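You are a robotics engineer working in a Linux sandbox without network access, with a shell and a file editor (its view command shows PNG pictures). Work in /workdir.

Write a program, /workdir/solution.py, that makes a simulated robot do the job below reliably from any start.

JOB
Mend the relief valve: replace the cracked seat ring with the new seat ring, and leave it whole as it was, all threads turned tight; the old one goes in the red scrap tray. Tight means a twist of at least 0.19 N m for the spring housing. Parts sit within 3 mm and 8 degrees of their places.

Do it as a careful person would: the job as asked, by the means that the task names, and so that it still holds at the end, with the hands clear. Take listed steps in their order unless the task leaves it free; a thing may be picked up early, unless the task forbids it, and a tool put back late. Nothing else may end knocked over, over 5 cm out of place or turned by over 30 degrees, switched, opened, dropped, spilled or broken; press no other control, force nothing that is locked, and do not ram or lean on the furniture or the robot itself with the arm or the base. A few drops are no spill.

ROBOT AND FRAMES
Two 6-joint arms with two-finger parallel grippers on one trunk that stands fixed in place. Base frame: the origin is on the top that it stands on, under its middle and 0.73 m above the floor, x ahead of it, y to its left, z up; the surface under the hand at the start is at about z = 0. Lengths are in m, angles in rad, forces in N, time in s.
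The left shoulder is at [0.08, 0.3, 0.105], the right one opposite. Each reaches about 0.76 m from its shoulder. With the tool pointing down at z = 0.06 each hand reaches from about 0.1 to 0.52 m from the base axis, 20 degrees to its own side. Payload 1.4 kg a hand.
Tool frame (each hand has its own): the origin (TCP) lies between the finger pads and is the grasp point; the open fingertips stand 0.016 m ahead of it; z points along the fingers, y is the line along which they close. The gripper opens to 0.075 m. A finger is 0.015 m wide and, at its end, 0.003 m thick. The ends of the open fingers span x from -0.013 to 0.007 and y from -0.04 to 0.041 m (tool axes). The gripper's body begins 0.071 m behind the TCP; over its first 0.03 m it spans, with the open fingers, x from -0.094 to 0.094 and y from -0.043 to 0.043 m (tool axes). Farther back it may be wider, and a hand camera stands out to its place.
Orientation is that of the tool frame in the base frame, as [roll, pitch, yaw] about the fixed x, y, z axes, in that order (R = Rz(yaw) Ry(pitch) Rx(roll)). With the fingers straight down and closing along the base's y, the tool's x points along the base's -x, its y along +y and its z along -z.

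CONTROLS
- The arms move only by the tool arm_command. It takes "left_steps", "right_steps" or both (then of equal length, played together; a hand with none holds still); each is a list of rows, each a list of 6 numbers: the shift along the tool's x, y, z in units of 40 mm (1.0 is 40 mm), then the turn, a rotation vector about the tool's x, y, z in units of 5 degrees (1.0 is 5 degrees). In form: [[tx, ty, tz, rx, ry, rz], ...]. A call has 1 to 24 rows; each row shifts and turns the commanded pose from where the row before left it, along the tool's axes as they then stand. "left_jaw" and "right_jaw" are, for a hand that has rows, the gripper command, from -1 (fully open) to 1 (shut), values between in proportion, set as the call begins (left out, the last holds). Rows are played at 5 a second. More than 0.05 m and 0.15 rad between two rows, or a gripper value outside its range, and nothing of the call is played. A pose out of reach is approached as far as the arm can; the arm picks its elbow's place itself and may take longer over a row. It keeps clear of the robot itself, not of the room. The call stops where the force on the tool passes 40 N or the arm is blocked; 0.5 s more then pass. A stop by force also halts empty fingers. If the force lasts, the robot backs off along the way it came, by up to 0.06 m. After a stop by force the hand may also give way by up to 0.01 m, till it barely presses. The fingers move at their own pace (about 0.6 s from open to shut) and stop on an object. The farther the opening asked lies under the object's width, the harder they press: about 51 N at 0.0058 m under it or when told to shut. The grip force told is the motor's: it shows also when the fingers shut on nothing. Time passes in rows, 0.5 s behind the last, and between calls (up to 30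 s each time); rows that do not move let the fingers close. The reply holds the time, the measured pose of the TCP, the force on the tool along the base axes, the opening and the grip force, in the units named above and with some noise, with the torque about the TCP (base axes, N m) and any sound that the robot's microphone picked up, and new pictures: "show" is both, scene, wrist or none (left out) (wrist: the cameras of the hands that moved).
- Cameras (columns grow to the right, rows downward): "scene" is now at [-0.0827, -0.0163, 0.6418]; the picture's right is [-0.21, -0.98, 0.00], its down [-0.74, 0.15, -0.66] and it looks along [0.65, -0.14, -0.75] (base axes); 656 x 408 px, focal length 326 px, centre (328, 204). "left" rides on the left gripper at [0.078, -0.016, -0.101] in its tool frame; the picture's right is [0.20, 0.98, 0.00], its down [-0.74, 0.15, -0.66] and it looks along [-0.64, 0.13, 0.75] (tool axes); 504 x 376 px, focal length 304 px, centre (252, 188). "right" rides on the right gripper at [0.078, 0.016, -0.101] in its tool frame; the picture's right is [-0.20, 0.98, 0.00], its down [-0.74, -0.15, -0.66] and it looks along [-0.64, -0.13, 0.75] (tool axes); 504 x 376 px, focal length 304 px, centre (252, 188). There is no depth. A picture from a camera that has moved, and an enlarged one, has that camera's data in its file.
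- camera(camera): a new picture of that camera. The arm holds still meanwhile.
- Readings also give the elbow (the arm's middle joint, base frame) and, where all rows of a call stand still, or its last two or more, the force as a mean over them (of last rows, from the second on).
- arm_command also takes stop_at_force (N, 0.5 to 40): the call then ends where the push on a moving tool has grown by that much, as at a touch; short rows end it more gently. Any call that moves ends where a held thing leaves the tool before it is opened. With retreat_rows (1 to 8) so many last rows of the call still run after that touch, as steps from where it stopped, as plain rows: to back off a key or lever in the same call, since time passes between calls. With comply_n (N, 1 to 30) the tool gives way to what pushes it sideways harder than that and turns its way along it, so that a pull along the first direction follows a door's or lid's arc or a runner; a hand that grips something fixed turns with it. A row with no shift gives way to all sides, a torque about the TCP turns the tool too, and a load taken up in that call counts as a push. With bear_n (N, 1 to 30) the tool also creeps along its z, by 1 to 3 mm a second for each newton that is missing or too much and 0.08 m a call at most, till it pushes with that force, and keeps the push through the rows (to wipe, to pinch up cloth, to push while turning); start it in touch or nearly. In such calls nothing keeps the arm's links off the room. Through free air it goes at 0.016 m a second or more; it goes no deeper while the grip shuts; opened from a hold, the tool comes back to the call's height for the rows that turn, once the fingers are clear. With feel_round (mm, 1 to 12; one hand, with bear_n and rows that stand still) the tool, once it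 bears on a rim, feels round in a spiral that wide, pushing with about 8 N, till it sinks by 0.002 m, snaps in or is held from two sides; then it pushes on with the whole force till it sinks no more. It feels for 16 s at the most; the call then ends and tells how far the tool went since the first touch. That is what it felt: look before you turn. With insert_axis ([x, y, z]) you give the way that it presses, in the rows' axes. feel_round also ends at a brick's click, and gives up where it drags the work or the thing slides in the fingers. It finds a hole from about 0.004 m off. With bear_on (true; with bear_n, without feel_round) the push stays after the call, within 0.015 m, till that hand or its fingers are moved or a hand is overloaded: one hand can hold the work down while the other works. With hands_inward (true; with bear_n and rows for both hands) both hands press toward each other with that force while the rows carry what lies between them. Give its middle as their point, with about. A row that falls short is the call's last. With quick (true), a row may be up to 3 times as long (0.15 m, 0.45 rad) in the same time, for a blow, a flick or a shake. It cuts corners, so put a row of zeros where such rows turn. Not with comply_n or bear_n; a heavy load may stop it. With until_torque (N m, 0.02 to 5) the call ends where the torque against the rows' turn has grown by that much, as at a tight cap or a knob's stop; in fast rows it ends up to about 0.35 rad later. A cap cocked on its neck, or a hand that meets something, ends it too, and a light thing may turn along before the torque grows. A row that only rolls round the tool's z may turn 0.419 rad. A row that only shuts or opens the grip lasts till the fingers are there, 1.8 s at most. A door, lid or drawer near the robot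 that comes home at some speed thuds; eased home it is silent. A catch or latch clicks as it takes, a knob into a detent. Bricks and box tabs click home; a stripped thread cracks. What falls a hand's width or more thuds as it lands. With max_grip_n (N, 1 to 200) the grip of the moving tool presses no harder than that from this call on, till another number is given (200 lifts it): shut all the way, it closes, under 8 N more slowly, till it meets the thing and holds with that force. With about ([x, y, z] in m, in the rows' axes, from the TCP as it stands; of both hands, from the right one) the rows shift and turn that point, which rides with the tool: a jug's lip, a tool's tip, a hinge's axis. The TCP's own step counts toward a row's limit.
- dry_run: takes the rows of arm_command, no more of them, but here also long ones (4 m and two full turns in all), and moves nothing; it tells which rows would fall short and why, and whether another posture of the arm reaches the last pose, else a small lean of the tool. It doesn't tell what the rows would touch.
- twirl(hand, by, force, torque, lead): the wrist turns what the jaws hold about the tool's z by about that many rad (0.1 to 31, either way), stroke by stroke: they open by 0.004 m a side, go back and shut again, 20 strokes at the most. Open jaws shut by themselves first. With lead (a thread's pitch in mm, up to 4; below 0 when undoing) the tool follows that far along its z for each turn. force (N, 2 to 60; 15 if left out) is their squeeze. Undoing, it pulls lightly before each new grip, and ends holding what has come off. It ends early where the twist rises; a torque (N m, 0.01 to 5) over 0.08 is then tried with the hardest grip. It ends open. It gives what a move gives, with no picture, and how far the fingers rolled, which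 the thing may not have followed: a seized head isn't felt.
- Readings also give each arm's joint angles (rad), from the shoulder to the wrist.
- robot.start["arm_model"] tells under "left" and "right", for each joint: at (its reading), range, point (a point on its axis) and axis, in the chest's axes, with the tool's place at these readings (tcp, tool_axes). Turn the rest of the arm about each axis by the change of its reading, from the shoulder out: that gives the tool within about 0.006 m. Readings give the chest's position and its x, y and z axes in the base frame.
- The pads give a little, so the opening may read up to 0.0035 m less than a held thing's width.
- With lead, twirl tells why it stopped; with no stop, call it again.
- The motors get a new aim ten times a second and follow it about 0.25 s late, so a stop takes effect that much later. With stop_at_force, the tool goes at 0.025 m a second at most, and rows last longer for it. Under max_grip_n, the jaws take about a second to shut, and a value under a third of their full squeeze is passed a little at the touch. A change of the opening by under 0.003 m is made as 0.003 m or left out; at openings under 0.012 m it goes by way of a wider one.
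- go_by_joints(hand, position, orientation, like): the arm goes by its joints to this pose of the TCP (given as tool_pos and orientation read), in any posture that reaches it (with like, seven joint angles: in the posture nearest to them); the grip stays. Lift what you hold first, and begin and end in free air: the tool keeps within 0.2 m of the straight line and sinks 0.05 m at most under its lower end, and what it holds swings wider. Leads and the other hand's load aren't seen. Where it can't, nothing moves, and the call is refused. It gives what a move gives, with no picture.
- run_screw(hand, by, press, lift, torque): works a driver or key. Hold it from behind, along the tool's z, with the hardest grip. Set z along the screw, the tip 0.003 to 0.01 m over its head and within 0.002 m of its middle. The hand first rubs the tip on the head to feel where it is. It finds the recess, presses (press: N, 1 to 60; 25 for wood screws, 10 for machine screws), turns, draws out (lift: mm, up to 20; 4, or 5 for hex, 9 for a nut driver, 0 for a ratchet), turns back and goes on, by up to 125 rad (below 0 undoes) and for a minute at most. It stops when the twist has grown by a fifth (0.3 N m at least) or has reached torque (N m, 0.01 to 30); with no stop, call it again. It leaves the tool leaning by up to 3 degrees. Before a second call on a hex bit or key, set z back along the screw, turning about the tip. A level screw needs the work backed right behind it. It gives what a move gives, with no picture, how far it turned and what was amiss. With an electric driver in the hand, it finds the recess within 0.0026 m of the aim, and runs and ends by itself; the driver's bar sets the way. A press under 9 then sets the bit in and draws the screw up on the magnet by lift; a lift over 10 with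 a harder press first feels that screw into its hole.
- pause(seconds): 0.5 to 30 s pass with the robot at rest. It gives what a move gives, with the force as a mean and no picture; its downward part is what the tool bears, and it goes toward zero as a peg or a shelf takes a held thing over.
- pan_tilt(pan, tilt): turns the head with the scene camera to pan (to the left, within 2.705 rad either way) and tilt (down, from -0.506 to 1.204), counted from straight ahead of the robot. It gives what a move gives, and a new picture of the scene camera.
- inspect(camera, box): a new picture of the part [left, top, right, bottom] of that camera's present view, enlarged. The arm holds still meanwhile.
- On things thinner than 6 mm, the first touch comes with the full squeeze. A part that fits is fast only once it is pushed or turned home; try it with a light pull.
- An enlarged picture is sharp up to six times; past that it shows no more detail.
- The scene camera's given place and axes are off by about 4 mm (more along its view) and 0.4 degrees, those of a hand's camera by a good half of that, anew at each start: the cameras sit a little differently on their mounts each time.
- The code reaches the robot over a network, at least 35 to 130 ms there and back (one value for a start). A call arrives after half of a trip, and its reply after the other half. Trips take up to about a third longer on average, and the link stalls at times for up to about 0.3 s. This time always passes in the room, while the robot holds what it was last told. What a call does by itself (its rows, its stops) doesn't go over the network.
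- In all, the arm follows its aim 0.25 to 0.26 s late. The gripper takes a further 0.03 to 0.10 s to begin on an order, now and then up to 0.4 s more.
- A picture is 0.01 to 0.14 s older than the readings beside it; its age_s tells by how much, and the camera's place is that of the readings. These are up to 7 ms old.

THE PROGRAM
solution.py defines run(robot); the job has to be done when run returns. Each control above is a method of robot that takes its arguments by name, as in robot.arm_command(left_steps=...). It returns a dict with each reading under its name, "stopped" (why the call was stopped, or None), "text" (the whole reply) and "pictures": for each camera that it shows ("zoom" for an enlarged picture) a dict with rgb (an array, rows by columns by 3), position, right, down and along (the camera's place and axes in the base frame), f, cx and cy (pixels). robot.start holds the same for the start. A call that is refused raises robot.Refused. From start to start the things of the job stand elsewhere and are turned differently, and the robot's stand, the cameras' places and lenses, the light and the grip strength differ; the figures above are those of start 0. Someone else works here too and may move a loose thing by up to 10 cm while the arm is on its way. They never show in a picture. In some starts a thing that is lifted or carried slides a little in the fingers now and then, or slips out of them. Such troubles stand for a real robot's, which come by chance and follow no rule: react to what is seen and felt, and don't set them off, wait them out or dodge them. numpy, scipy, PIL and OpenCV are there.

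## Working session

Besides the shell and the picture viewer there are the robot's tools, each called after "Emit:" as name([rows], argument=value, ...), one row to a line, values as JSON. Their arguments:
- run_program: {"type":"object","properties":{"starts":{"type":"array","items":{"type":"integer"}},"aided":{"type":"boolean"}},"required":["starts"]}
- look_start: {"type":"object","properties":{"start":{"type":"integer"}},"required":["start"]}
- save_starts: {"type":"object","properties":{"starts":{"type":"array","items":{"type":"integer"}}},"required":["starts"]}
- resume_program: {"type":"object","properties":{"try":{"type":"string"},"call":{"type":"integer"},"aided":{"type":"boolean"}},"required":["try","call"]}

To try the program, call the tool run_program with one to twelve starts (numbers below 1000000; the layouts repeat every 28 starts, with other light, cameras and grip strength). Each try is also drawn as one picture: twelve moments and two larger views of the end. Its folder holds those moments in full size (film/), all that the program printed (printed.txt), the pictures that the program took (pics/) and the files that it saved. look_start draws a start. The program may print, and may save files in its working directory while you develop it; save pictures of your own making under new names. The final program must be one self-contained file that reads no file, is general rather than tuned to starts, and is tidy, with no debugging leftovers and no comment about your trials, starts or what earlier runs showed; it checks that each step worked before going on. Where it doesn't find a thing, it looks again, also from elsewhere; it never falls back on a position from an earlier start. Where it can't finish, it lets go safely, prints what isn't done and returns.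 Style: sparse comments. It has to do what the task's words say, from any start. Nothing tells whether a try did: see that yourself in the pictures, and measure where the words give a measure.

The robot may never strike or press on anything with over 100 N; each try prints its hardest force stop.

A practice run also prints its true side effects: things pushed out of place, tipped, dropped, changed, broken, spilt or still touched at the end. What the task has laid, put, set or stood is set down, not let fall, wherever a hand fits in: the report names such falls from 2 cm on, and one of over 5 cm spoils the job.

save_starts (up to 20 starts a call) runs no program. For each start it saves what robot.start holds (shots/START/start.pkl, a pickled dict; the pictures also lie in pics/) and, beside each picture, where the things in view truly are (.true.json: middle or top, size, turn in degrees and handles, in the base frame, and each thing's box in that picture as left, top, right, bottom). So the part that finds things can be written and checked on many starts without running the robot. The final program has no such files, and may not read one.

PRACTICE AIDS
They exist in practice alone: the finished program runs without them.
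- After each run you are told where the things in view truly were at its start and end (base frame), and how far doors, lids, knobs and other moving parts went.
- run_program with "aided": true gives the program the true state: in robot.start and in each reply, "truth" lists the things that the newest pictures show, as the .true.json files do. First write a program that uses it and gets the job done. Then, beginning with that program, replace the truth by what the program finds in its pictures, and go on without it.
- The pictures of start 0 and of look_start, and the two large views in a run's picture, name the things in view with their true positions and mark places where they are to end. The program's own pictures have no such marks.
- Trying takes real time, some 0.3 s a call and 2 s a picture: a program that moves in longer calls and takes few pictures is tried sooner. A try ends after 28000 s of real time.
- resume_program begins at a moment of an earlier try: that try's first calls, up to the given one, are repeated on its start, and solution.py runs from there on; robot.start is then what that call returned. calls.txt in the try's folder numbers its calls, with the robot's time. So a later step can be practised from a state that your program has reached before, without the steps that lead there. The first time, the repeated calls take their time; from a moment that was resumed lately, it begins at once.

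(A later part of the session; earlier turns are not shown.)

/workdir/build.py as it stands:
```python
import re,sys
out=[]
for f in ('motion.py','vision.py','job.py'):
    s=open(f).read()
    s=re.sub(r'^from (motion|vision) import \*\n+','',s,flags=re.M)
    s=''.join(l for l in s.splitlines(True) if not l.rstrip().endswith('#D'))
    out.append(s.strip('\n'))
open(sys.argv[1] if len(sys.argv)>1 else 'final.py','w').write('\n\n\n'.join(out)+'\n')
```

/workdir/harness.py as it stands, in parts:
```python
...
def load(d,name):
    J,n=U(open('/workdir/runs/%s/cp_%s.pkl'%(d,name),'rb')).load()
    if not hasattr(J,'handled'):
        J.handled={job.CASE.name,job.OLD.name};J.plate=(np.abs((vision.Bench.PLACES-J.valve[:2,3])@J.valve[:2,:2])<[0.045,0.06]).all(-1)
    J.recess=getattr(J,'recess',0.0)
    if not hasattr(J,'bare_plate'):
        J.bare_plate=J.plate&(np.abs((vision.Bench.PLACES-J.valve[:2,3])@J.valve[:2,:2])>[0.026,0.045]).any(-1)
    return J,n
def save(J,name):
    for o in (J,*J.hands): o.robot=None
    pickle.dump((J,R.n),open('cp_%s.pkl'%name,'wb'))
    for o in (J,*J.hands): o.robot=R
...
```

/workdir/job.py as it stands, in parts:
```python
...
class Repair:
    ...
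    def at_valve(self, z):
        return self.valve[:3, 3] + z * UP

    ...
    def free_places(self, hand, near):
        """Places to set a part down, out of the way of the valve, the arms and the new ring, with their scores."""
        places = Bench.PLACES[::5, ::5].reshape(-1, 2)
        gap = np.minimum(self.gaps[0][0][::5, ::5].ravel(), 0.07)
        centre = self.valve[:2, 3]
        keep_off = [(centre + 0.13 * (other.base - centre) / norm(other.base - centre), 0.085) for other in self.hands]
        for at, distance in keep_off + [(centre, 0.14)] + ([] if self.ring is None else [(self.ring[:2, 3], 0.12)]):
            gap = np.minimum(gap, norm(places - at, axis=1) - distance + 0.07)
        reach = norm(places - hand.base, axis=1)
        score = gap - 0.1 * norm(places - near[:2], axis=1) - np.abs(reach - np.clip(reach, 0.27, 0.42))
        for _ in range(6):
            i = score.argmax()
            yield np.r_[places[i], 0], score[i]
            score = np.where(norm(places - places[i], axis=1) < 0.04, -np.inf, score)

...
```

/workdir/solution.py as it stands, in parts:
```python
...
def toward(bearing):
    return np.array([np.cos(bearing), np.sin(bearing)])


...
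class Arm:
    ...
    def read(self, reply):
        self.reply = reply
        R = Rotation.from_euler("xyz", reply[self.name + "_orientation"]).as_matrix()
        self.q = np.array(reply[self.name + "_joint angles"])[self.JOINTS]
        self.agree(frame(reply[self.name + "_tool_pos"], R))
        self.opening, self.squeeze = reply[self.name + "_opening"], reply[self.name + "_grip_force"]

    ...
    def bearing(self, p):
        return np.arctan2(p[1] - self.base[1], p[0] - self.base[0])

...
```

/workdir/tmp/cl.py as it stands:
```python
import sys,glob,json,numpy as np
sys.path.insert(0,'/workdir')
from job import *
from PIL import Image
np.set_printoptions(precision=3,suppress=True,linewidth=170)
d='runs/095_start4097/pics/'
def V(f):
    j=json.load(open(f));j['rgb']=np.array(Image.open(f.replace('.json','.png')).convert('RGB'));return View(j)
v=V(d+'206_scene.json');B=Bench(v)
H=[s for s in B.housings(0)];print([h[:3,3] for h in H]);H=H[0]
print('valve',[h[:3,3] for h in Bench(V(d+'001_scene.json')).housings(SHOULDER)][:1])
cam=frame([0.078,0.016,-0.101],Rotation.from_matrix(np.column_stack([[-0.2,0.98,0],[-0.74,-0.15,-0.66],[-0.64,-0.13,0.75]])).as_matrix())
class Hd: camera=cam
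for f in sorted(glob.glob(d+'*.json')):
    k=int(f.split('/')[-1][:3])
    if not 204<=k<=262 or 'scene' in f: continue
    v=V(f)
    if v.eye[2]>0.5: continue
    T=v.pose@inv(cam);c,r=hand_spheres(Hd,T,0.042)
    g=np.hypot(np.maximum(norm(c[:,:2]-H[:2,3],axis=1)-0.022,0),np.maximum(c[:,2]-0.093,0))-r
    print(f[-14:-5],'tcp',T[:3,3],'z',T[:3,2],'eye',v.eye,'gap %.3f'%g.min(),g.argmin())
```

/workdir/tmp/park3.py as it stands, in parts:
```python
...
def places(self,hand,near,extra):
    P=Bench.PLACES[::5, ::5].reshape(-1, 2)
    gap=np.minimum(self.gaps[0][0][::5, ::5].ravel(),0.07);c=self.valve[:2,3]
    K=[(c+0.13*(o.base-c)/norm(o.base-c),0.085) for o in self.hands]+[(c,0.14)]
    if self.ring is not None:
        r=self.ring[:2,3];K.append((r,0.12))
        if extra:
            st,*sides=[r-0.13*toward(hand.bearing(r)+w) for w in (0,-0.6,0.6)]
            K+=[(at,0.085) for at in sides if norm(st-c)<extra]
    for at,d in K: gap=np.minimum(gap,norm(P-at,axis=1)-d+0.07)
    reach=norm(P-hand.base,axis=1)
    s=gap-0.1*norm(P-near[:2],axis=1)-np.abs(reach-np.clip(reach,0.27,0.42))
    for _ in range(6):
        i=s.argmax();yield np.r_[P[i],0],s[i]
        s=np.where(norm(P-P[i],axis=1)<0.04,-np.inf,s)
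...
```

```bash
cd /workdir && nproc && time python tmp/park3.py 2>&1 | tail -40; python tmp/cl.py | tail -22
```

```text
2
0 4060 None
1 4005 ring 0.23  0.11 | (0.34  0.04) m 3.0 fr 82 cl 44 lead  8 | (0.34  0.04) m 3.0 fr 82 cl 44 lead  8
2 3026 ring 0.24 -0.03 | (0.16  0.06) m 3.0 fr105 cl 44 lead 99 | (0.16  0.06) m 3.0 fr105 cl 44 lead 99
3 4007 ring 0.26  0.03 | (0.39  0.06) m 3.0 fr 71 cl 53 lead 10 | (0.39  0.06) m 3.0 fr 71 cl 53 lead 10
4 4008 ring 0.23 -0.00 | (0.17  0.10) m 3.0 fr102 cl 41 lead  7 | (0.17  0.10) m 3.0 fr102 cl 41 lead  7
5 4009 ring 0.25 -0.11 | (0.19  0.00) m 3.0 fr 98 cl 44 lead 99 | (0.19  0.00) m 3.0 fr 98 cl 44 lead 99
6 4010 ring 0.23  0.24 | (0.35  0.04) m 3.0 fr 79 cl142 lead  6 | (0.35  0.04) m 3.0 fr 79 cl142 lead  6
7 4067 ring 0.32 -0.01 | (0.18  0.05) m 3.0 fr122 cl 26 lead 13 | (0.18  0.05) m 3.0 fr122 cl 26 lead 13
8 3508 ring 0.42  0.07 | (0.19 -0.03) m 3.0 fr 96 cl142 lead 22 | (0.19 -0.03) m 3.0 fr 96 cl142 lead 22
9 4041 ring 0.45  0.03 | (0.19  0.00) m 3.0 fr 94 cl 80 lead  0 | (0.19  0.00) m 3.0 fr 94 cl 80 lead  4
10 4042 ring 0.42  0.02 | (0.38 -0.16) m 3.0 fr 76 cl 28 lead  4 | (0.34 -0.18) m 3.0 fr 75 cl 52 lead  3
11 4043 ring 0.41 -0.10 | (0.31 -0.17) m 3.0 fr 92 cl 30 lead  8 | (0.31 -0.17) m 3.0 fr 92 cl 30 lead  8
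12 4100 None
13 4101 ring 0.24  0.07 | (0.19 -0.04) m 3.0 fr102 cl 18 lead 11 | (0.19 -0.04) m 3.0 fr102 cl 18 lead 11
14 4102 ring 0.29 -0.13 | (0.19 -0.03) m 3.0 fr100 cl 58 lead 99 | (0.19 -0.03) m 3.0 fr100 cl 58 lead 99
15 4103 ring 0.41  0.01 | (0.18 -0.02) m 3.0 fr 98 cl123 lead  7 | (0.18 -0.02) m 3.0 fr 98 cl123 lead  7
16 4104 ring 0.43 -0.13 | (0.19  0.02) m 3.0 fr 69 cl171 lead  1 | (0.19  0.02) m 3.0 fr 69 cl171 lead  1
17 4105 ring 0.22  0.18 | (0.39  0.05) m 3.0 fr 73 cl110 lead  6 | (0.39  0.05) m 3.0 fr 73 cl110 lead  6
18 4106 ring 0.36 -0.14 | (0.33 -0.26) m 3.0 fr108 cl 22 lead  0 | (0.33 -0.26) m 3.0 fr108 cl 22 lead  0
19 4107 ring 0.28  0.05 | (0.38 -0.15) m 3.0 fr 74 cl148 lead  6 | (0.38 -0.15) m 3.0 fr 74 cl148 lead  6
20 4108 ring 0.23  0.04 | (0.14 -0.04) m 3.0 fr 78 cl 15 lead  9 | (0.14 -0.04) m 3.0 fr 78 cl 15 lead  9
21 4025 None
22 4026 ring 0.20 -0.12 | (0.18  0.00) m 3.0 fr 98 cl 43 lead 99 | (0.18  0.00) m 3.0 fr 98 cl 43 lead 99
23 4027 ring 0.27 -0.08 | (0.41 -0.14) m 3.0 fr 72 cl 77 lead  0 | (0.41 -0.14) m 3.0 fr 72 cl 77 lead  0
24 3524 ring 0.24 -0.07 | (0.43 -0.13) m 3.0 fr 74 cl118 lead  2 | (0.43 -0.13) m 3.0 fr 74 cl118 lead  2
25 3525 None
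26 3526 None
27 4059 ring 0.26  0.03 | (0.38  0.04) m 3.0 fr 70 cl 40 lead 10 | (0.38  0.04) m 3.0 fr 70 cl 40 lead 10
9 4013 ring 0.46  0.03 | (0.20  0.00) m 3.0 fr 94 cl165 lead  0 | (0.20  0.00) m 3.0 fr 94 cl165 lead  4
9 3509 ring 0.45  0.03 | (0.19 -0.02) m 3.0 fr100 cl140 lead  0 | (0.19 -0.02) m 3.0 fr100 cl140 lead  4
21 4025 None
[array([ 0.4  , -0.148,  0.   ]), array([ 0.488, -0.168,  0.   ]), array([ 0.382, -0.548,  0.   ]), array([0.308, 0.232, 0.   ])]
valve [array([ 0.334, -0.024,  0.05 ])]
/209_zoom tcp [ 0.437 -0.01   0.079] z [ 0.144  0.567 -0.811] eye [ 0.391 -0.124  0.115] gap -0.003 13
/211_zoom tcp [0.442 0.007 0.068] z [ 0.18   0.562 -0.807] eye [ 0.392 -0.106  0.103] gap -0.002 17
/213_zoom tcp [0.439 0.043 0.066] z [ 0.178  0.6   -0.78 ] eye [ 0.388 -0.071  0.096] gap 0.030 17
/231_zoom tcp [0.446 0.029 0.021] z [ 0.201  0.481 -0.853] eye [ 0.388 -0.076  0.066] gap 0.026 17
/233_zoom tcp [0.444 0.029 0.031] z [ 0.193  0.475 -0.858] eye [ 0.387 -0.077  0.078] gap 0.025 17
/237_zoom tcp [ 0.325 -0.023  0.11 ] z [ 0.336  0.374 -0.864] eye [ 0.233 -0.098  0.159] gap 0.082 3
/238_zoom tcp [ 0.325 -0.023  0.11 ] z [ 0.336  0.375 -0.864] eye [ 0.233 -0.098  0.159] gap 0.082 3
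/240_zoom tcp [ 0.324 -0.023  0.09 ] z [ 0.361  0.37  -0.856] eye [ 0.23  -0.097  0.136] gap 0.073 3
/241_zoom tcp [ 0.324 -0.023  0.09 ] z [ 0.361  0.37  -0.856] eye [ 0.23  -0.097  0.136] gap 0.073 3
/248_zoom tcp [ 0.326 -0.022  0.091] z [ 0.368  0.374 -0.851] eye [ 0.231 -0.097  0.136] gap 0.074 3
/249_zoom tcp [ 0.326 -0.022  0.091] z [ 0.368  0.374 -0.852] eye [ 0.231 -0.097  0.136] gap 0.074 3
/251_zoom tcp [ 0.326 -0.021  0.082] z [ 0.355  0.36  -0.863] eye [ 0.232 -0.095  0.13 ] gap 0.070 3
/252_zoom tcp [ 0.326 -0.022  0.082] z [ 0.355  0.36  -0.863] eye [ 0.232 -0.095  0.13 ] gap 0.070 3
/256_zoom tcp [ 0.307 -0.037  0.119] z [ 0.352  0.361 -0.863] eye [ 0.214 -0.111  0.167] gap 0.090 2
/261_zoom tcp [ 0.324 -0.017  0.11 ] z [ 0.35  -0.419 -0.838] eye [0.232 0.061 0.153] gap 0.110 0
/262_zoom tcp [ 0.324 -0.017  0.11 ] z [ 0.349 -0.419 -0.838] eye [0.231 0.061 0.153] gap 0.110 0
real	0m10.694s
user	0m20.303s
sys	0m0.409s
```

```bash
cd /workdir && cp job.py old/job_094.py && python - <<'E'
s=open('job.py').read()
old="""        for at, distance in keep_off + [(centre, 0.14)] + ([] if self.ring is None else [(self.ring[:2, 3], 0.12)]):
"""
new="""        if self.ring is not None:
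            ring = self.ring[:2, 3]
            straight, *sides = (ring - 0.13 * toward(hand.bearing(ring) + swing) for swing in (0, -0.6, 0.6))
            keep_off += [(ring, 0.12)] + [(side, 0.085) for side in sides if norm(straight - centre) < 0.08]
        for at, distance in keep_off + [(centre, 0.14)]:
"""
assert s.count(old)==1
open('job.py','w').write(s.replace(old,new))
E
python build.py solution.py && diff old/solution_094.py solution.py; python -m py_compile solution.py && cp solution.py old/solution_096.py
cat > tmp/park4.py <<'E'
import sys,glob,os,numpy as np
sys.path.insert(0,'/workdir')
import harness,job
from job import *
job.print=lambda *a:None
for d in ('078_start4013','075_start3509',*[os.path.basename(g) for n in (4041,4042,4060,4005) for g in glob.glob('runs/0[789]*_start%d'%n) if os.path.exists(g+'/cp_prepare.pkl')][:6]):
    J,_=harness.load(d,'prepare')
    for h in J.hands:
        print(d,h.name,h is J.main,[(p[:2].round(2).tolist(),round(s*1e3)) for p,s in J.free_places(h,J.at_valve(0))][:4])
E
python tmp/park4.py
```

```text
926c926,930
<         for at, distance in keep_off + [(centre, 0.14)] + ([] if self.ring is None else [(self.ring[:2, 3], 0.12)]):
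---
>         if self.ring is not None:
>             ring = self.ring[:2, 3]
>             straight, *sides = (ring - 0.13 * toward(hand.bearing(ring) + swing) for swing in (0, -0.6, 0.6))
>             keep_off += [(ring, 0.12)] + [(side, 0.085) for side in sides if norm(straight - centre) < 0.08]
>         for at, distance in keep_off + [(centre, 0.14)]:
078_start4013 left False [([0.2, 0.0], 56), ([0.19, -0.04], 55), ([0.17, 0.03], 52), ([0.16, -0.01], 52)]
078_start4013 right True [([0.2, 0.0], 56), ([0.19, -0.04], 55), ([0.17, 0.03], 52), ([0.16, -0.01], 52)]
075_start3509 left False [([0.19, -0.02], 56), ([0.18, 0.02], 54), ([0.17, -0.06], 53), ([0.15, -0.01], 52)]
075_start3509 right True [([0.19, -0.02], 56), ([0.18, 0.02], 54), ([0.42, -0.18], 52), ([0.15, -0.03], 52)]
086_start4041 left False [([0.19, 0.0], 56), ([0.19, -0.04], 56), ([0.16, -0.07], 52), ([0.16, 0.03], 52)]
086_start4041 right True [([0.19, 0.0], 56), ([0.19, -0.04], 56), ([0.16, 0.03], 52), ([0.15, -0.02], 52)]
086_start4042 left False [([0.17, 0.05], 51), ([0.13, 0.04], 43), ([0.22, 0.02], 37), ([0.04, -0.12], 32)]
086_start4042 right True [([0.34, -0.18], 54), ([0.41, -0.19], 52), ([0.17, 0.05], 51), ([0.37, -0.21], 51)]
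088_start4060 left False [([0.19, 0.01], 56), ([0.18, -0.03], 55), ([0.16, -0.07], 53), ([0.16, 0.04], 52)]
088_start4060 right True [([0.19, 0.01], 56), ([0.18, -0.03], 55), ([0.41, -0.15], 53), ([0.16, 0.04], 52)]
078_start4005 left True [([0.34, 0.04], 56), ([0.35, 0.0], 52), ([0.23, -0.02], 48), ([0.19, -0.01], 47)]
078_start4005 right False [([0.33, 0.02], 54), ([0.23, -0.02], 48), ([0.19, -0.01], 47), ([0.1, 0.11], 47)]
```

Emit:
run_program(starts=[4125,4153,4126,4154,4109,4110,4111,4112,4113,4114,4115,4127])

```text
start 4125: the program ran to its end; ended at 593 s after 346 calls; force stops 0; side effects: none; picture: runs/096_start4125/film.png
truly, at the start (base frame, m): new seat ring middle [0.447, 0.033, 0.006], turned 123.0 degrees; spring housing middle [0.33, -0.02, 0.097], turned -90.0 degrees; scrap top [0.244, -0.226, 0.004], turned -127.0 degrees; small parts board middle [0.34, 0.2, 0.015], turned -90.0 degrees; red scrap tray middle [0.244, -0.226, 0.018], turned -127.0 degrees; hex key set middle [0.54, 0.4, 0.014], turned -80.0 degrees; spring clamp middle [0.369, 0.5, 0.012], turned -20.0 degrees; ear defenders middle [0.42, -0.51, 0.041], turned -78.0 degrees; relief valve leaflet middle [0.591, -0.034, 0.133], turned -86.0 degrees; air silencer middle [0.35, 0.705, 0.044], turned -90.0 degrees; wheel valve middle [0.261, 0.713, 0.045], turned -98.0 degrees
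truly, at the end (base frame, m): spring housing middle [0.33, -0.02, 0.097], turned -91.0 degrees; cracked seat ring middle [0.247, -0.229, 0.01], turned -126.0 degrees; scrap top [0.245, -0.23, 0.004], turned -127.0 degrees; small parts board middle [0.34, 0.2, 0.015], turned -90.0 degrees; ear defenders middle [0.42, -0.51, 0.041], turned -78.0 degrees; red scrap tray middle [0.245, -0.23, 0.018], turned -127.0 degrees; spring clamp middle [0.369, 0.5, 0.012], turned -20.0 degrees; hex key set middle [0.54, 0.4, 0.014], turned -80.0 degrees; relief valve leaflet middle [0.591, -0.034, 0.133], turned -86.0 degrees
The relief valve is mended.

start 4153: the program ran to its end; ended at 587 s after 336 calls; force stops 0; side effects: none; picture: runs/096_start4153/film.png
truly, at the start (base frame, m): new seat ring middle [0.447, 0.033, 0.006], turned 123.0 degrees; spring housing middle [0.33, -0.02, 0.097], turned -90.0 degrees; scrap top [0.244, -0.226, 0.004], turned -127.0 degrees; small parts board middle [0.34, 0.2, 0.015], turned -90.0 degrees; red scrap tray middle [0.244, -0.226, 0.018], turned -127.0 degrees; hex key set middle [0.54, 0.4, 0.014], turned -80.0 degrees; spring clamp middle [0.369, 0.5, 0.012], turned -20.0 degrees; ear defenders middle [0.42, -0.51, 0.041], turned -78.0 degrees; relief valve leaflet middle [0.591, -0.034, 0.133], turned -86.0 degrees; air silencer middle [0.35, 0.705, 0.044], turned -90.0 degrees; wheel valve middle [0.261, 0.713, 0.045], turned -98.0 degrees
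truly, at the end (base frame, m): spring housing middle [0.33, -0.02, 0.097], turned -91.0 degrees; cracked seat ring middle [0.246, -0.225, 0.01], turned -123.0 degrees; scrap top [0.244, -0.226, 0.004], turned -127.0 degrees; small parts board middle [0.34, 0.2, 0.015], turned -90.0 degrees; ear defenders middle [0.42, -0.51, 0.041], turned -78.0 degrees; red scrap tray middle [0.244, -0.226, 0.018], turned -127.0 degrees; spring clamp middle [0.369, 0.5, 0.012], turned -20.0 degrees; hex key set middle [0.54, 0.4, 0.014], turned -80.0 degrees; relief valve leaflet middle [0.591, -0.034, 0.133], turned -86.0 degrees
The relief valve is mended.

start 4126: the program ran to its end; ended at 588 s after 307 calls; force stops 0; side effects: none; picture: runs/096_start4126/film.png
truly, at the start (base frame, m): new seat ring middle [0.408, 0.024, 0.006], turned -24.0 degrees; spring housing middle [0.33, -0.02, 0.097], turned -90.0 degrees; scrap top [0.168, -0.104, 0.004], turned -52.0 degrees; small parts board middle [0.34, 0.2, 0.015], turned -90.0 degrees; hex key set middle [0.54, 0.4, 0.014], turned -80.0 degrees; spring clamp middle [0.369, 0.5, 0.012], turned -20.0 degrees; ear defenders middle [0.42, -0.51, 0.041], turned -78.0 degrees; relief valve leaflet middle [0.59, 0.076, 0.133], turned -93.0 degrees; red scrap tray middle [0.168, -0.104, 0.018], turned -52.0 degrees; air silencer middle [0.35, 0.705, 0.044], turned -90.0 degrees; wheel valve middle [0.261, 0.713, 0.045], turned -98.0 degrees
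truly, at the end (base frame, m): spring housing middle [0.33, -0.02, 0.097], turned -90.0 degrees; cracked seat ring middle [0.17, -0.105, 0.01], turned -75.0 degrees; scrap top [0.168, -0.104, 0.004], turned -52.0 degrees; small parts board middle [0.34, 0.2, 0.015], turned -90.0 degrees; ear defenders middle [0.42, -0.51, 0.041], turned -78.0 degrees; spring clamp middle [0.369, 0.5, 0.012], turned -20.0 degrees; hex key set middle [0.54, 0.4, 0.014], turned -80.0 degrees; relief valve leaflet middle [0.59, 0.076, 0.133], turned -93.0 degrees; red scrap tray middle [0.168, -0.104, 0.018], turned -52.0 degrees
The relief valve is mended.

start 4154: the program ran to its end; ended at 615 s after 357 calls; force stops 0; side effects: none; picture: runs/096_start4154/film.png
truly, at the start (base frame, m): new seat ring middle [0.408, 0.024, 0.006], turned -24.0 degrees; spring housing middle [0.33, -0.02, 0.097], turned -90.0 degrees; scrap top [0.168, -0.104, 0.004], turned -52.0 degrees; small parts board middle [0.34, 0.2, 0.015], turned -90.0 degrees; hex key set middle [0.54, 0.4, 0.014], turned -80.0 degrees; spring clamp middle [0.369, 0.5, 0.012], turned -20.0 degrees; ear defenders middle [0.42, -0.51, 0.041], turned -78.0 degrees; relief valve leaflet middle [0.59, 0.076, 0.133], turned -93.0 degrees; red scrap tray middle [0.168, -0.104, 0.018], turned -52.0 degrees
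truly, at the end (base frame, m): spring housing middle [0.33, -0.02, 0.097], turned -90.0 degrees; cracked seat ring middle [0.169, -0.105, 0.01], turned -73.0 degrees; scrap top [0.168, -0.104, 0.004], turned -52.0 degrees; small parts board middle [0.34, 0.2, 0.015], turned -90.0 degrees; ear defenders middle [0.42, -0.51, 0.041], turned -78.0 degrees; spring clamp middle [0.369, 0.5, 0.012], turned -20.0 degrees; hex key set middle [0.54, 0.4, 0.014], turned -80.0 degrees; relief valve leaflet middle [0.59, 0.076, 0.133], turned -93.0 degrees; red scrap tray middle [0.168, -0.104, 0.018], turned -52.0 degrees
The relief valve is mended.

start 4109: the program ran to its end; ended at 589 s after 339 calls; force stops 0; side effects: none; picture: runs/096_start4109/film.png
truly, at the start (base frame, m): spring housing middle [0.33, -0.02, 0.097], turned -90.0 degrees; scrap top [0.233, -0.197, 0.004], turned 107.0 degrees; small parts board middle [0.34, 0.2, 0.015], turned -90.0 degrees; hex key set middle [0.54, 0.4, 0.014], turned -80.0 degrees; red scrap tray middle [0.233, -0.197, 0.018], turned 107.0 degrees; spring clamp middle [0.369, 0.5, 0.012], turned -20.0 degrees; ear defenders middle [0.42, -0.51, 0.041], turned -78.0 degrees; relief valve leaflet middle [0.58, -0.014, 0.133], turned -85.0 degrees; air silencer middle [0.35, 0.705, 0.044], turned -90.0 degrees
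truly, at the end (base frame, m): spring housing middle [0.33, -0.02, 0.097], turned -90.0 degrees; cracked seat ring middle [0.232, -0.199, 0.01], turned -118.0 degrees; scrap top [0.233, -0.197, 0.004], turned 107.0 degrees; small parts board middle [0.34, 0.2, 0.015], turned -90.0 degrees; ear defenders middle [0.42, -0.51, 0.041], turned -78.0 degrees; spring clamp middle [0.369, 0.5, 0.012], turned -20.0 degrees; red scrap tray middle [0.233, -0.197, 0.018], turned 107.0 degrees; hex key set middle [0.54, 0.4, 0.014], turned -80.0 degrees; relief valve leaflet middle [0.58, -0.014, 0.133], turned -85.0 degrees
The relief valve is mended.

start 4110: the program ran to its end; ended at 591 s after 324 calls; force stops 0; side effects: none; picture: runs/096_start4110/film.png
truly, at the start (base frame, m): new seat ring middle [0.207, -0.13, 0.006], turned 178.0 degrees; spring housing middle [0.33, -0.02, 0.097], turned -90.0 degrees; scrap top [0.356, -0.214, 0.004], turned 54.0 degrees; red scrap tray middle [0.356, -0.214, 0.018], turned 54.0 degrees; small parts board middle [0.34, 0.2, 0.015], turned -90.0 degrees; hex key set middle [0.54, 0.4, 0.014], turned -80.0 degrees; spring clamp middle [0.369, 0.5, 0.012], turned -20.0 degrees; ear defenders middle [0.42, -0.51, 0.041], turned -78.0 degrees; relief valve leaflet middle [0.577, -0.035, 0.133], turned -81.0 degrees
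truly, at the end (base frame, m): spring housing middle [0.33, -0.02, 0.097], turned -84.0 degrees; cracked seat ring middle [0.363, -0.217, 0.01], turned -119.0 degrees; scrap top [0.359, -0.221, 0.004], turned 54.0 degrees; red scrap tray middle [0.359, -0.221, 0.018], turned 54.0 degrees; small parts board middle [0.34, 0.2, 0.015], turned -90.0 degrees; ear defenders middle [0.42, -0.51, 0.041], turned -78.0 degrees; spring clamp middle [0.369, 0.5, 0.012], turned -20.0 degrees; hex key set middle [0.54, 0.4, 0.014], turned -80.0 degrees; relief valve leaflet middle [0.577, -0.035, 0.133], turned -81.0 degrees
The relief valve is mended.

start 4111: the program ran to its end; ended at 624 s after 339 calls; force stops 0; side effects: none; picture: runs/096_start4111/film.png
truly, at the start (base frame, m): new seat ring middle [0.27, -0.077, 0.006], turned 69.0 degrees; spring housing middle [0.33, -0.02, 0.097], turned -90.0 degrees; scrap top [0.282, -0.246, 0.004], turned 106.0 degrees; small parts board middle [0.34, 0.2, 0.015], turned -90.0 degrees; red scrap tray middle [0.282, -0.246, 0.018], turned 106.0 degrees; hex key set middle [0.54, 0.4, 0.014], turned -80.0 degrees; spring clamp middle [0.369, 0.5, 0.012], turned -20.0 degrees; ear defenders middle [0.42, -0.51, 0.041], turned -78.0 degrees; relief valve leaflet middle [0.59, -0.105, 0.133], turned -95.0 degrees
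truly, at the end (base frame, m): spring housing middle [0.33, -0.02, 0.097], turned -92.0 degrees; cracked seat ring middle [0.283, -0.246, 0.01], turned -122.0 degrees; scrap top [0.282, -0.246, 0.004], turned 106.0 degrees; red scrap tray middle [0.282, -0.246, 0.018], turned 106.0 degrees; small parts board middle [0.34, 0.2, 0.015], turned -90.0 degrees; ear defenders middle [0.42, -0.51, 0.041], turned -78.0 degrees; spring clamp middle [0.369, 0.5, 0.012], turned -20.0 degrees; hex key set middle [0.54, 0.4, 0.014], turned -80.0 degrees; relief valve leaflet middle [0.59, -0.105, 0.133], turned -95.0 degrees
The relief valve is mended.

start 4112: the program ran to its end; ended at 573 s after 341 calls; force stops 0; side effects: none; picture: runs/096_start4112/film.png
truly, at the start (base frame, m): new seat ring middle [0.24, -0.07, 0.006], turned -138.0 degrees; spring housing middle [0.33, -0.02, 0.097], turned -90.0 degrees; scrap top [0.324, -0.229, 0.004], turned 126.0 degrees; red scrap tray middle [0.324, -0.229, 0.018], turned 126.0 degrees; small parts board middle [0.34, 0.2, 0.015], turned -90.0 degrees; hex key set middle [0.54, 0.4, 0.014], turned -80.0 degrees; spring clamp middle [0.369, 0.5, 0.012], turned -20.0 degrees; ear defenders middle [0.42, -0.51, 0.041], turned -78.0 degrees; relief valve leaflet middle [0.6, -0.049, 0.133], turned -86.0 degrees
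truly, at the end (base frame, m): spring housing middle [0.33, -0.02, 0.097], turned -91.0 degrees; cracked seat ring middle [0.322, -0.228, 0.01], turned -120.0 degrees; scrap top [0.324, -0.229, 0.004], turned 126.0 degrees; red scrap tray middle [0.324, -0.229, 0.018], turned 126.0 degrees; small parts board middle [0.34, 0.2, 0.015], turned -90.0 degrees; ear defenders middle [0.42, -0.51, 0.041], turned -78.0 degrees; spring clamp middle [0.369, 0.5, 0.012], turned -20.0 degrees; hex key set middle [0.54, 0.4, 0.014], turned -80.0 degrees; relief valve leaflet middle [0.6, -0.049, 0.133], turned -86.0 degrees
The relief valve is mended.

start 4113: the program ran to its end; ended at 609 s after 383 calls; force stops 0; side effects: none; picture: runs/096_start4113/film.png
truly, at the start (base frame, m): new seat ring middle [0.231, 0.088, 0.006], turned -81.0 degrees; spring housing middle [0.33, 0.18, 0.097], turned -90.0 degrees; scrap top [0.249, -0.084, 0.004], turned -74.0 degrees; ear defenders middle [0.42, -0.31, 0.041], turned -78.0 degrees; small parts board middle [0.34, 0.4, 0.015], turned -90.0 degrees; relief valve leaflet middle [0.572, 0.092, 0.133], turned -93.0 degrees; red scrap tray middle [0.249, -0.084, 0.018], turned -74.0 degrees; hex key set middle [0.54, 0.6, 0.014], turned -80.0 degrees; spring clamp middle [0.369, 0.7, 0.012], turned -20.0 degrees
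truly, at the end (base frame, m): spring housing middle [0.33, 0.18, 0.097], turned -90.0 degrees; cracked seat ring middle [0.252, -0.082, 0.01], turned -129.0 degrees; scrap top [0.249, -0.084, 0.004], turned -74.0 degrees; ear defenders middle [0.42, -0.31, 0.041], turned -78.0 degrees; small parts board middle [0.34, 0.4, 0.015], turned -90.0 degrees; red scrap tray middle [0.249, -0.084, 0.018], turned -74.0 degrees; spring clamp middle [0.369, 0.7, 0.012], turned -20.0 degrees; hex key set middle [0.54, 0.6, 0.014], turned -80.0 degrees; relief valve leaflet middle [0.572, 0.092, 0.133], turned -93.0 degrees
The relief valve is mended.

start 4114: the program ran to its end; ended at 586 s after 331 calls; force stops 0; side effects: none; picture: runs/096_start4114/film.png
truly, at the start (base frame, m): spring housing middle [0.33, -0.02, 0.097], turned -90.0 degrees; scrap top [0.323, -0.255, 0.004], turned -117.0 degrees; red scrap tray middle [0.323, -0.255, 0.018], turned -117.0 degrees; small parts board middle [0.34, 0.2, 0.015], turned -90.0 degrees; hex key set middle [0.54, 0.4, 0.014], turned -80.0 degrees; spring clamp middle [0.369, 0.5, 0.012], turned -20.0 degrees; ear defenders middle [0.42, -0.51, 0.041], turned -78.0 degrees; relief valve leaflet middle [0.624, 0.027, 0.133], turned -89.0 degrees
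truly, at the end (base frame, m): spring housing middle [0.33, -0.02, 0.097], turned -90.0 degrees; cracked seat ring middle [0.324, -0.254, 0.01], turned -127.0 degrees; scrap top [0.323, -0.255, 0.004], turned -117.0 degrees; red scrap tray middle [0.323, -0.255, 0.018], turned -117.0 degrees; small parts board middle [0.34, 0.2, 0.015], turned -90.0 degrees; ear defenders middle [0.42, -0.51, 0.041], turned -78.0 degrees; spring clamp middle [0.369, 0.5, 0.012], turned -20.0 degrees; hex key set middle [0.54, 0.4, 0.014], turned -80.0 degrees; relief valve leaflet middle [0.624, 0.027, 0.133], turned -89.0 degrees
The relief valve is mended.

start 4115: the program ran to its end; ended at 477 s after 357 calls; force stops 0; side effects: none; picture: runs/096_start4115/film.png
truly, at the start (base frame, m): new seat ring middle [0.257, 0.035, 0.006], turned -170.0 degrees; spring housing middle [0.33, 0.18, 0.097], turned -90.0 degrees; scrap top [0.281, -0.084, 0.004], turned -75.0 degrees; ear defenders middle [0.42, -0.31, 0.041], turned -78.0 degrees; small parts board middle [0.34, 0.4, 0.015], turned -90.0 degrees; relief valve leaflet middle [0.565, 0.151, 0.133], turned -100.0 degrees; red scrap tray middle [0.281, -0.084, 0.018], turned -75.0 degrees; hex key set middle [0.54, 0.6, 0.014], turned -80.0 degrees; spring clamp middle [0.369, 0.7, 0.012], turned -20.0 degrees
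truly, at the end (base frame, m): valve spring middle [0.261, 0.133, 0.014], turned -74.0 degrees; spring button middle [0.195, 0.077, 0.009], turned -85.0 degrees; spring housing middle [0.135, 0.044, 0.047], turned -32.0 degrees; cracked seat ring middle [0.282, -0.079, 0.01], turned -131.0 degrees; scrap top [0.281, -0.084, 0.004], turned -75.0 degrees; ear defenders middle [0.42, -0.31, 0.041], turned -78.0 degrees; red scrap tray middle [0.281, -0.084, 0.018], turned -75.0 degrees; small parts board middle [0.34, 0.4, 0.015], turned -90.0 degrees; relief valve leaflet middle [0.565, 0.151, 0.133], turned -100.0 degrees
the spring housing slipped out of the fingers
Stopped: the left arm cannot reach where it has to go. Not done: put the spring housing back; turn the spring housing tight.

start 4127: the program ran to its end; ended at 558 s after 320 calls; force stops 0; side effects: none; picture: runs/096_start4127/film.png
truly, at the start (base frame, m): new seat ring middle [0.412, -0.104, 0.006], turned -84.0 degrees; spring housing middle [0.33, -0.02, 0.097], turned -90.0 degrees; scrap top [0.161, 0.004, 0.004], turned -60.0 degrees; small parts board middle [0.34, 0.2, 0.015], turned -90.0 degrees; hex key set middle [0.54, 0.4, 0.014], turned -80.0 degrees; spring clamp middle [0.369, 0.5, 0.012], turned -20.0 degrees; ear defenders middle [0.42, -0.51, 0.041], turned -78.0 degrees; relief valve leaflet middle [0.593, -0.146, 0.133], turned -93.0 degrees; red scrap tray middle [0.161, 0.004, 0.018], turned -60.0 degrees; air silencer middle [0.35, 0.705, 0.044], turned -90.0 degrees
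truly, at the end (base frame, m): spring housing middle [0.33, -0.02, 0.097], turned -91.0 degrees; cracked seat ring middle [0.165, 0.001, 0.01], turned -65.0 degrees; scrap top [0.163, 0.004, 0.004], turned -60.0 degrees; small parts board middle [0.34, 0.2, 0.015], turned -90.0 degrees; ear defenders middle [0.42, -0.51, 0.041], turned -78.0 degrees; spring clamp middle [0.369, 0.5, 0.012], turned -20.0 degrees; hex key set middle [0.54, 0.4, 0.014], turned -80.0 degrees; relief valve leaflet middle [0.593, -0.146, 0.133], turned -93.0 degrees; red scrap tray middle [0.163, 0.004, 0.018], turned -60.0 degrees
The relief valve is mended.
```

```bash
cd /workdir; ls runs/096_start4115 | head -20; cat runs/096_start4115/printed.txt; tail -90 runs/096_start4115/calls.txt | cut -c1-220; ls runs/096_start4115/pics | grep png | tail -50 | tr '\n' ' '
```

```text
calls.txt
film
film.png
pics
printed.txt
solution.py
the spring housing slipped out of the fingers
Stopped: the left arm cannot reach where it has to go. Not done: put the spring housing back; turn the spring housing tight.
268 388.6 s arm_command
269 393.1 s arm_command
270 394.1 s arm_command
271 394.9 s arm_command
272 395.0 s camera
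273 395.3 s inspect
274 396.2 s arm_command
275 397.3 s pan_tilt
276 401.5 s arm_command
277 402.4 s arm_command
278 402.4 s inspect
279 404.2 s arm_command
280 404.3 s inspect
281 405.6 s arm_command
282 405.7 s inspect
283 406.6 s arm_command
284 407.4 s arm_command
285 410.2 s arm_command
286 410.3 s inspect
287 412.0 s arm_command
288 412.1 s inspect
289 414.3 s arm_command
290 414.3 s inspect
291 416.5 s arm_command
292 416.6 s inspect
293 416.7 s inspect
294 419.2 s arm_command
295 419.7 s arm_command
296 420.5 s arm_command
297 422.0 s arm_command
298 422.8 s arm_command
299 425.8 s arm_command
300 426.6 s go_by_joints
301 427.4 s arm_command
302 428.3 s arm_command
303 428.4 s inspect
304 429.5 s arm_command
305 429.6 s camera
306 429.8 s inspect
307 430.0 s inspect
308 430.2 s inspect
309 430.4 s inspect
310 430.6 s inspect
311 433.0 s arm_command
312 434.1 s pan_tilt
313 440.2 s arm_command
314 441.6 s arm_command
315 443.1 s arm_command
316 443.2 s inspect
317 444.7 s arm_command
318 444.8 s inspect
319 446.1 s arm_command
320 446.2 s inspect
321 447.1 s arm_command
322 447.9 s arm_command
323 449.9 s arm_command
324 450.0 s inspect
325 451.7 s arm_command
326 451.8 s inspect
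327 453.1 s arm_command
328 453.3 s inspect
329 454.6 s arm_command
330 454.6 s inspect
331 455.7 s arm_command
332 455.8 s inspect
333 457.1 s arm_command
334 457.2 s inspect
335 458.5 s arm_command
336 458.6 s inspect
337 459.9 s arm_command
338 460.0 s inspect
339 461.4 s arm_command
340 461.5 s inspect
341 462.8 s arm_command
342 462.9 s inspect
343 464.2 s arm_command
344 464.3 s inspect
345 465.6 s arm_command
346 465.7 s inspect
347 467.0 s arm_command
348 467.1 s inspect
349 468.7 s arm_command
350 469.5 s arm_command
351 470.7 s arm_command
352 472.1 s arm_command
353 473.0 s arm_command
354 474.2 s arm_command
355 475.0 s arm_command
356 476.2 s arm_command
357 477.0 s arm_command
244_zoom.png 248_zoom.png 254_zoom.png 255_zoom.png 257_zoom.png 258_zoom.png 266_zoom.png 267_zoom.png 277_zoom.png 278_zoom.png 284_zoom.png 285_zoom.png 296_zoom.png 297_zoom.png 301_zoom.png 307_scene.png 308_zoom.png 310_scene.png 313_zoom.png 315_zoom.png 317_zoom.png 321_zoom.png 323_zoom.png 325_zoom.png 327_zoom.png 328_zoom.png 339_zoom.png 341_scene.png 342_zoom.png 343_zoom.png 344_zoom.png 345_zoom.png 346_zoom.png 348_scene.png 352_zoom.png 354_zoom.png 356_zoom.png 360_zoom.png 362_zoom.png 364_zoom.png 366_zoom.png 368_zoom.png 371_zoom.png 373_zoom.png 375_zoom.png 377_zoom.png 379_zoom.png 381_zoom.png 383_zoom.png 385_zoom.png 
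```

View /workdir/runs/096_start4115/film.png

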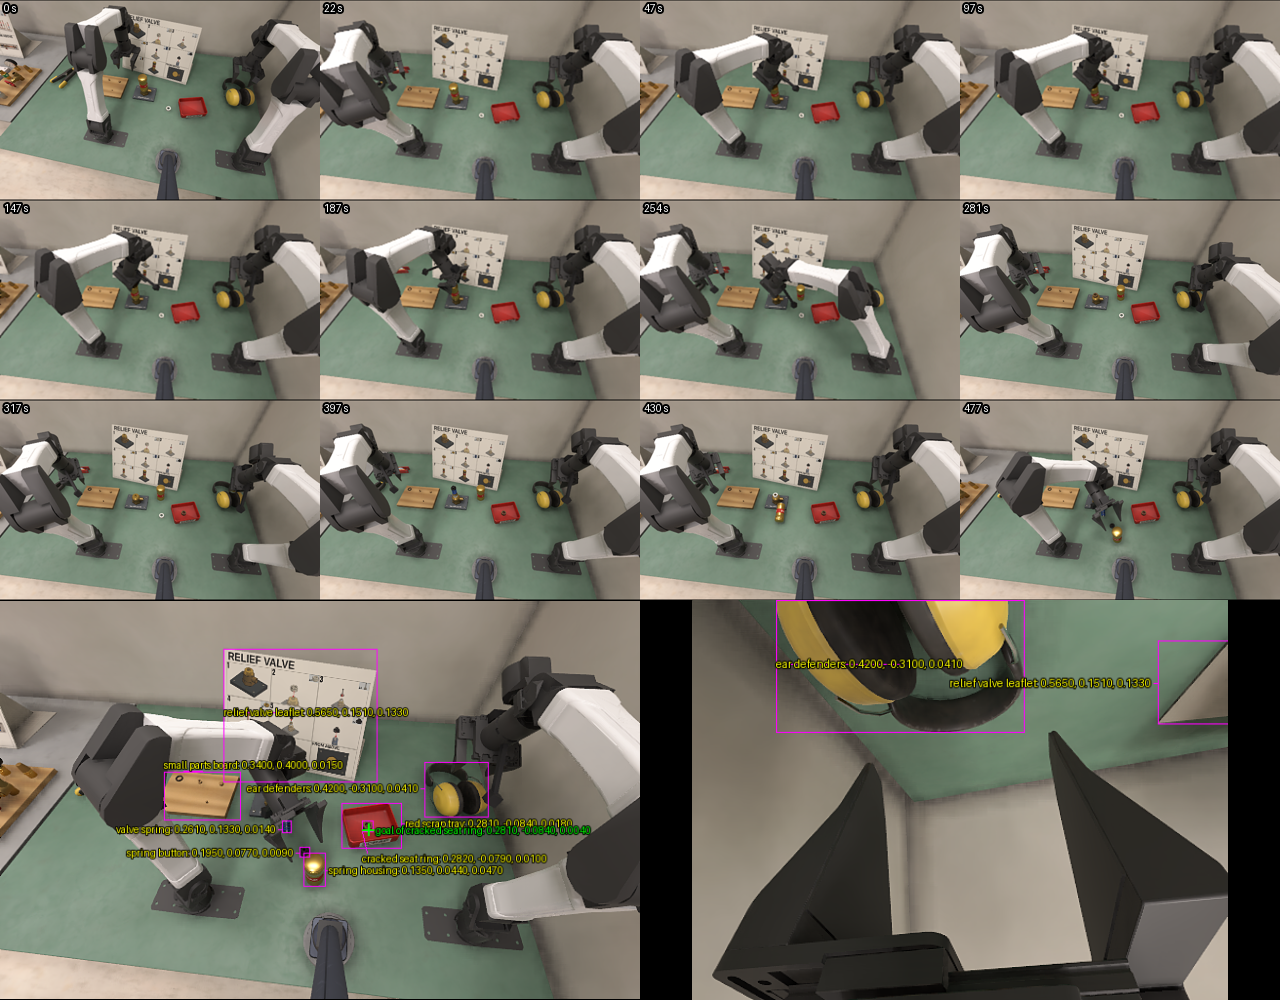

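```bash
cd /workdir && python - <<'E'
from PIL import Image,ImageDraw
d='runs/096_start4115/pics/'
F=['308_zoom','317_zoom','321_zoom','323_zoom','325_zoom','327_zoom','328_zoom','339_zoom','342_zoom','343_zoom','346_zoom','385_zoom']
M=Image.new('RGB',(4*400,3*310))
for i,f in enumerate(F):
    im=Image.open(d+f+'.png').convert('RGB');im.thumbnail((400,310));M.paste(im,(i%4*400,i//4*310));ImageDraw.Draw(M).text((i%4*400+4,i//4*310+4),f,fill='yellow')
M.save('tmp/m4115.png')
E
sed -n 100,245p solution.py
```

```text
        T = frame(t, R) @ self.home
        return T, np.vstack([np.cross(axes, T[:3, 3] - points).T, np.transpose(axes)])

    def forward(self, q):
        T, J = self.chain(q + self.offsets)
        return frame(self.shift) @ T, J

    @property
    def pose(self):
        return self.forward(self.q)[0]

    def solve(self, T, q=None):
        """Joint angles for a pose, and their distance from the nearest joint limit."""
        if q is None:
            q = self.zero + np.eye(6)[0] * self.axes[0, 2] * self.bearing(T[:3, 3])
        for _ in range(25):
            now, J = self.forward(q)
            miss = twist(now, T)
            if np.abs(miss).max() < 1e-5:
                return q, min((q - self.limits[:, 0]).min(), (self.limits[:, 1] - q).min())
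            step = np.linalg.solve(J.T @ J + 1e-6 * np.eye(6), J.T @ miss)
            q = q + step * min(1.0, 0.5 / np.abs(step).max())
        return q, -1.0

    def bearing(self, p):
        return np.arctan2(p[1] - self.base[1], p[0] - self.base[0])

    def reachable(self, T):
        """The pose, leant outward as far as the arm needs to get there."""
        bearing = self.bearing(T[:3, 3])
        for lean in np.arange(8) * 0.08:
            leant = nudged(T, [0, 0, 0, lean * np.sin(bearing), -lean * np.cos(bearing), 0])
            if self.solve(leant)[1] > 0.04:
                break
        return leant

    def play(self, rows, jaw=None, **options):
        if jaw is not None:
            options[self.name + "_jaw"] = float(np.clip(1 - jaw / 0.0375, -1, 1))
        for first in range(0, len(rows), 24):
            self.read(self.robot.arm_command(**{self.name + "_steps": rows[first:first + 24]}, **options))
            if self.reply["stopped"] or "out of reach" in self.reply["text"]:
                self.aim, self.adrift = self.chain(self.q)[0], True
                return False
        return True

    def set_aim(self):
        """Gives the motors a known aim again; a stop or a short row leaves it where the arm happened to be."""
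        aim, self.adrift = self.chain(self.q + self.lead(self.q, 0))[0], False
        angles = Rotation.from_matrix(aim[:3, :3]).as_euler("xyz")
        with suppress(self.robot.Refused):
            self.read(self.robot.go_by_joints(hand=self.name, position=aim[:3, 3].tolist(), orientation=angles.tolist(),
                                              like=list(self.reply[self.name + "_joint angles"])))
            self.aim = aim

    def send(self, aims, **options):
        """Sets the motors' aim to one posture after another, in whole steps of the robot's resolution."""
        rows = []
        for T in (self.chain(aim)[0] for aim in aims):
            step = twist(self.aim, T)
            for left in range(int(max(norm(step[:3]) / 0.048, norm(step[3:]) / 0.148)) + 1, 0, -1):
                step = (twist(self.aim, T).reshape(2, 3) @ self.aim[:3, :3]).ravel() / left
                step = np.rint(step / self.RESOLUTION) * self.RESOLUTION
                self.aim = self.aim @ frame(step[:3], rot(step[3:]))
                rows.append((step / self.ROW_UNITS).round(6).tolist())
        return self.play(rows, **options)

    def lead(self, q, way):
        """How far the motors' aim has to lie past a posture to move each joint its way, or (0) to rest."""
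        lever = self.chain(q)[1][2]
        return self.load * lever / self.STIFFNESS + way * (self.DRAG + np.abs(lever[1]) * self.REACH_DRAG)

    def follow(self, path, **options):
        q, way, aims = self.q, np.zeros(6), []
        for posture in path:
            moving = np.abs(posture - q) > 7e-4
            way, q = np.where(moving, np.sign(posture - q), way), np.where(moving, posture, q)
            aims.append(q + self.lead(q, way))
        return self.send(aims, **options)

    def rest(self):
        self.follow([self.q])

    def route(self, goals, step, turn):
        """Postures through the goals; the way curves round the arm's base."""
        path, T = [self.q], self.pose
        for goal in goals:
            swing = self.bearing(goal[:3, 3]) - self.bearing(T[:3, 3])
            way, whole = twist(T, turned(goal, -swing, self.base)), twist(T, goal)
            n = int(max(norm(whole[:3]) / step, norm(whole[3:]) / turn)) + 1
            for s in np.arange(1, n + 1) / n:
                q, margin = self.solve(turned(nudged(T, way * s), swing * s, self.base), path[-1])
                if margin < -0.15:
                    raise Trouble(f"the {self.name} arm cannot reach where it has to go")
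                path.append(np.clip(q, self.limits[:, 0] + 0.015, self.limits[:, 1] - 0.015))
            T = goal
        return path[1:]

    def move(self, *goals, step=0.025, turn=0.1, **options):
        return self.follow(self.route(goals, step, turn), **options)

    def settle(self, goal, within=0.001):
        for _ in range(4):
            miss = twist(self.pose, goal)
            if norm(miss[:3]) < within and norm(miss[3:]) < 10 * within:
                break
            self.move(goal)

    def point_slopes(self, at):
        T, J = self.forward(self.q)
        return J[:3] + np.cross(J[3:].T, T[:3, :3] @ at).T

    def inch(self, at, target, within=0.0004):
        """Brings a point of the tool to a target with shoulder and wrist alone; friction holds the other joints."""
        joints, push, rest = [1, 3, 4], np.zeros(6), self.q
        for _ in range(14):
            slopes, turn = self.point_slopes(at)[:, joints], np.zeros(6)
            miss = target - apply(self.pose, at)
            need = np.linalg.solve(slopes, miss)
            turn[joints] = need * (np.abs(need) * norm(slopes, axis=0) > within * np.array([3, 1, 1]))
            if norm(miss[:2]) < within and abs(miss[2]) < 3 * within or not turn.any():
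                break
            before, way = self.q, np.sign(turn)
            rest = np.where(np.isin(range(6), joints), before, rest)
            if not self.send([rest + 0.8 * turn + self.lead(before, way) + push]):
                break
            push[joints] = np.clip(push + 0.4 * (0.8 * turn - (self.q - before)), -0.04, 0.04)[joints]

    def sink(self, at, depth):
        """Lowers a point of the tool with the shoulder alone."""
        step = -np.eye(6)[1] * depth / self.point_slopes(at)[2, 1]
        rows = int(abs(depth) / 0.004) + 1
        self.follow([self.q + step * (i + 1) / rows for i in range(rows)])

    def stir(self, at, depth):
        """Leads a point of the tool round a spiral with the wrist, while the shoulder presses it down."""
        slopes, shares = self.point_slopes(at), np.linspace(0, 1, 24)
        spiral = 0.003 * np.minimum(0.3 + shares, 1) * toward(6 * np.pi * shares)
        path = np.tile(self.q - np.eye(6)[1] * min(depth, 0.009) / slopes[2, 1], (len(shares), 1))
        path[:, 3:5] += np.linalg.solve(slopes[:2, 3:5], spiral).T
        self.follow(path)

    def jaws(self, opening, force=200):
        self.play([[0.0] * 6] * (6 if opening == 0 else 2), jaw=opening, max_grip_n=force)
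```

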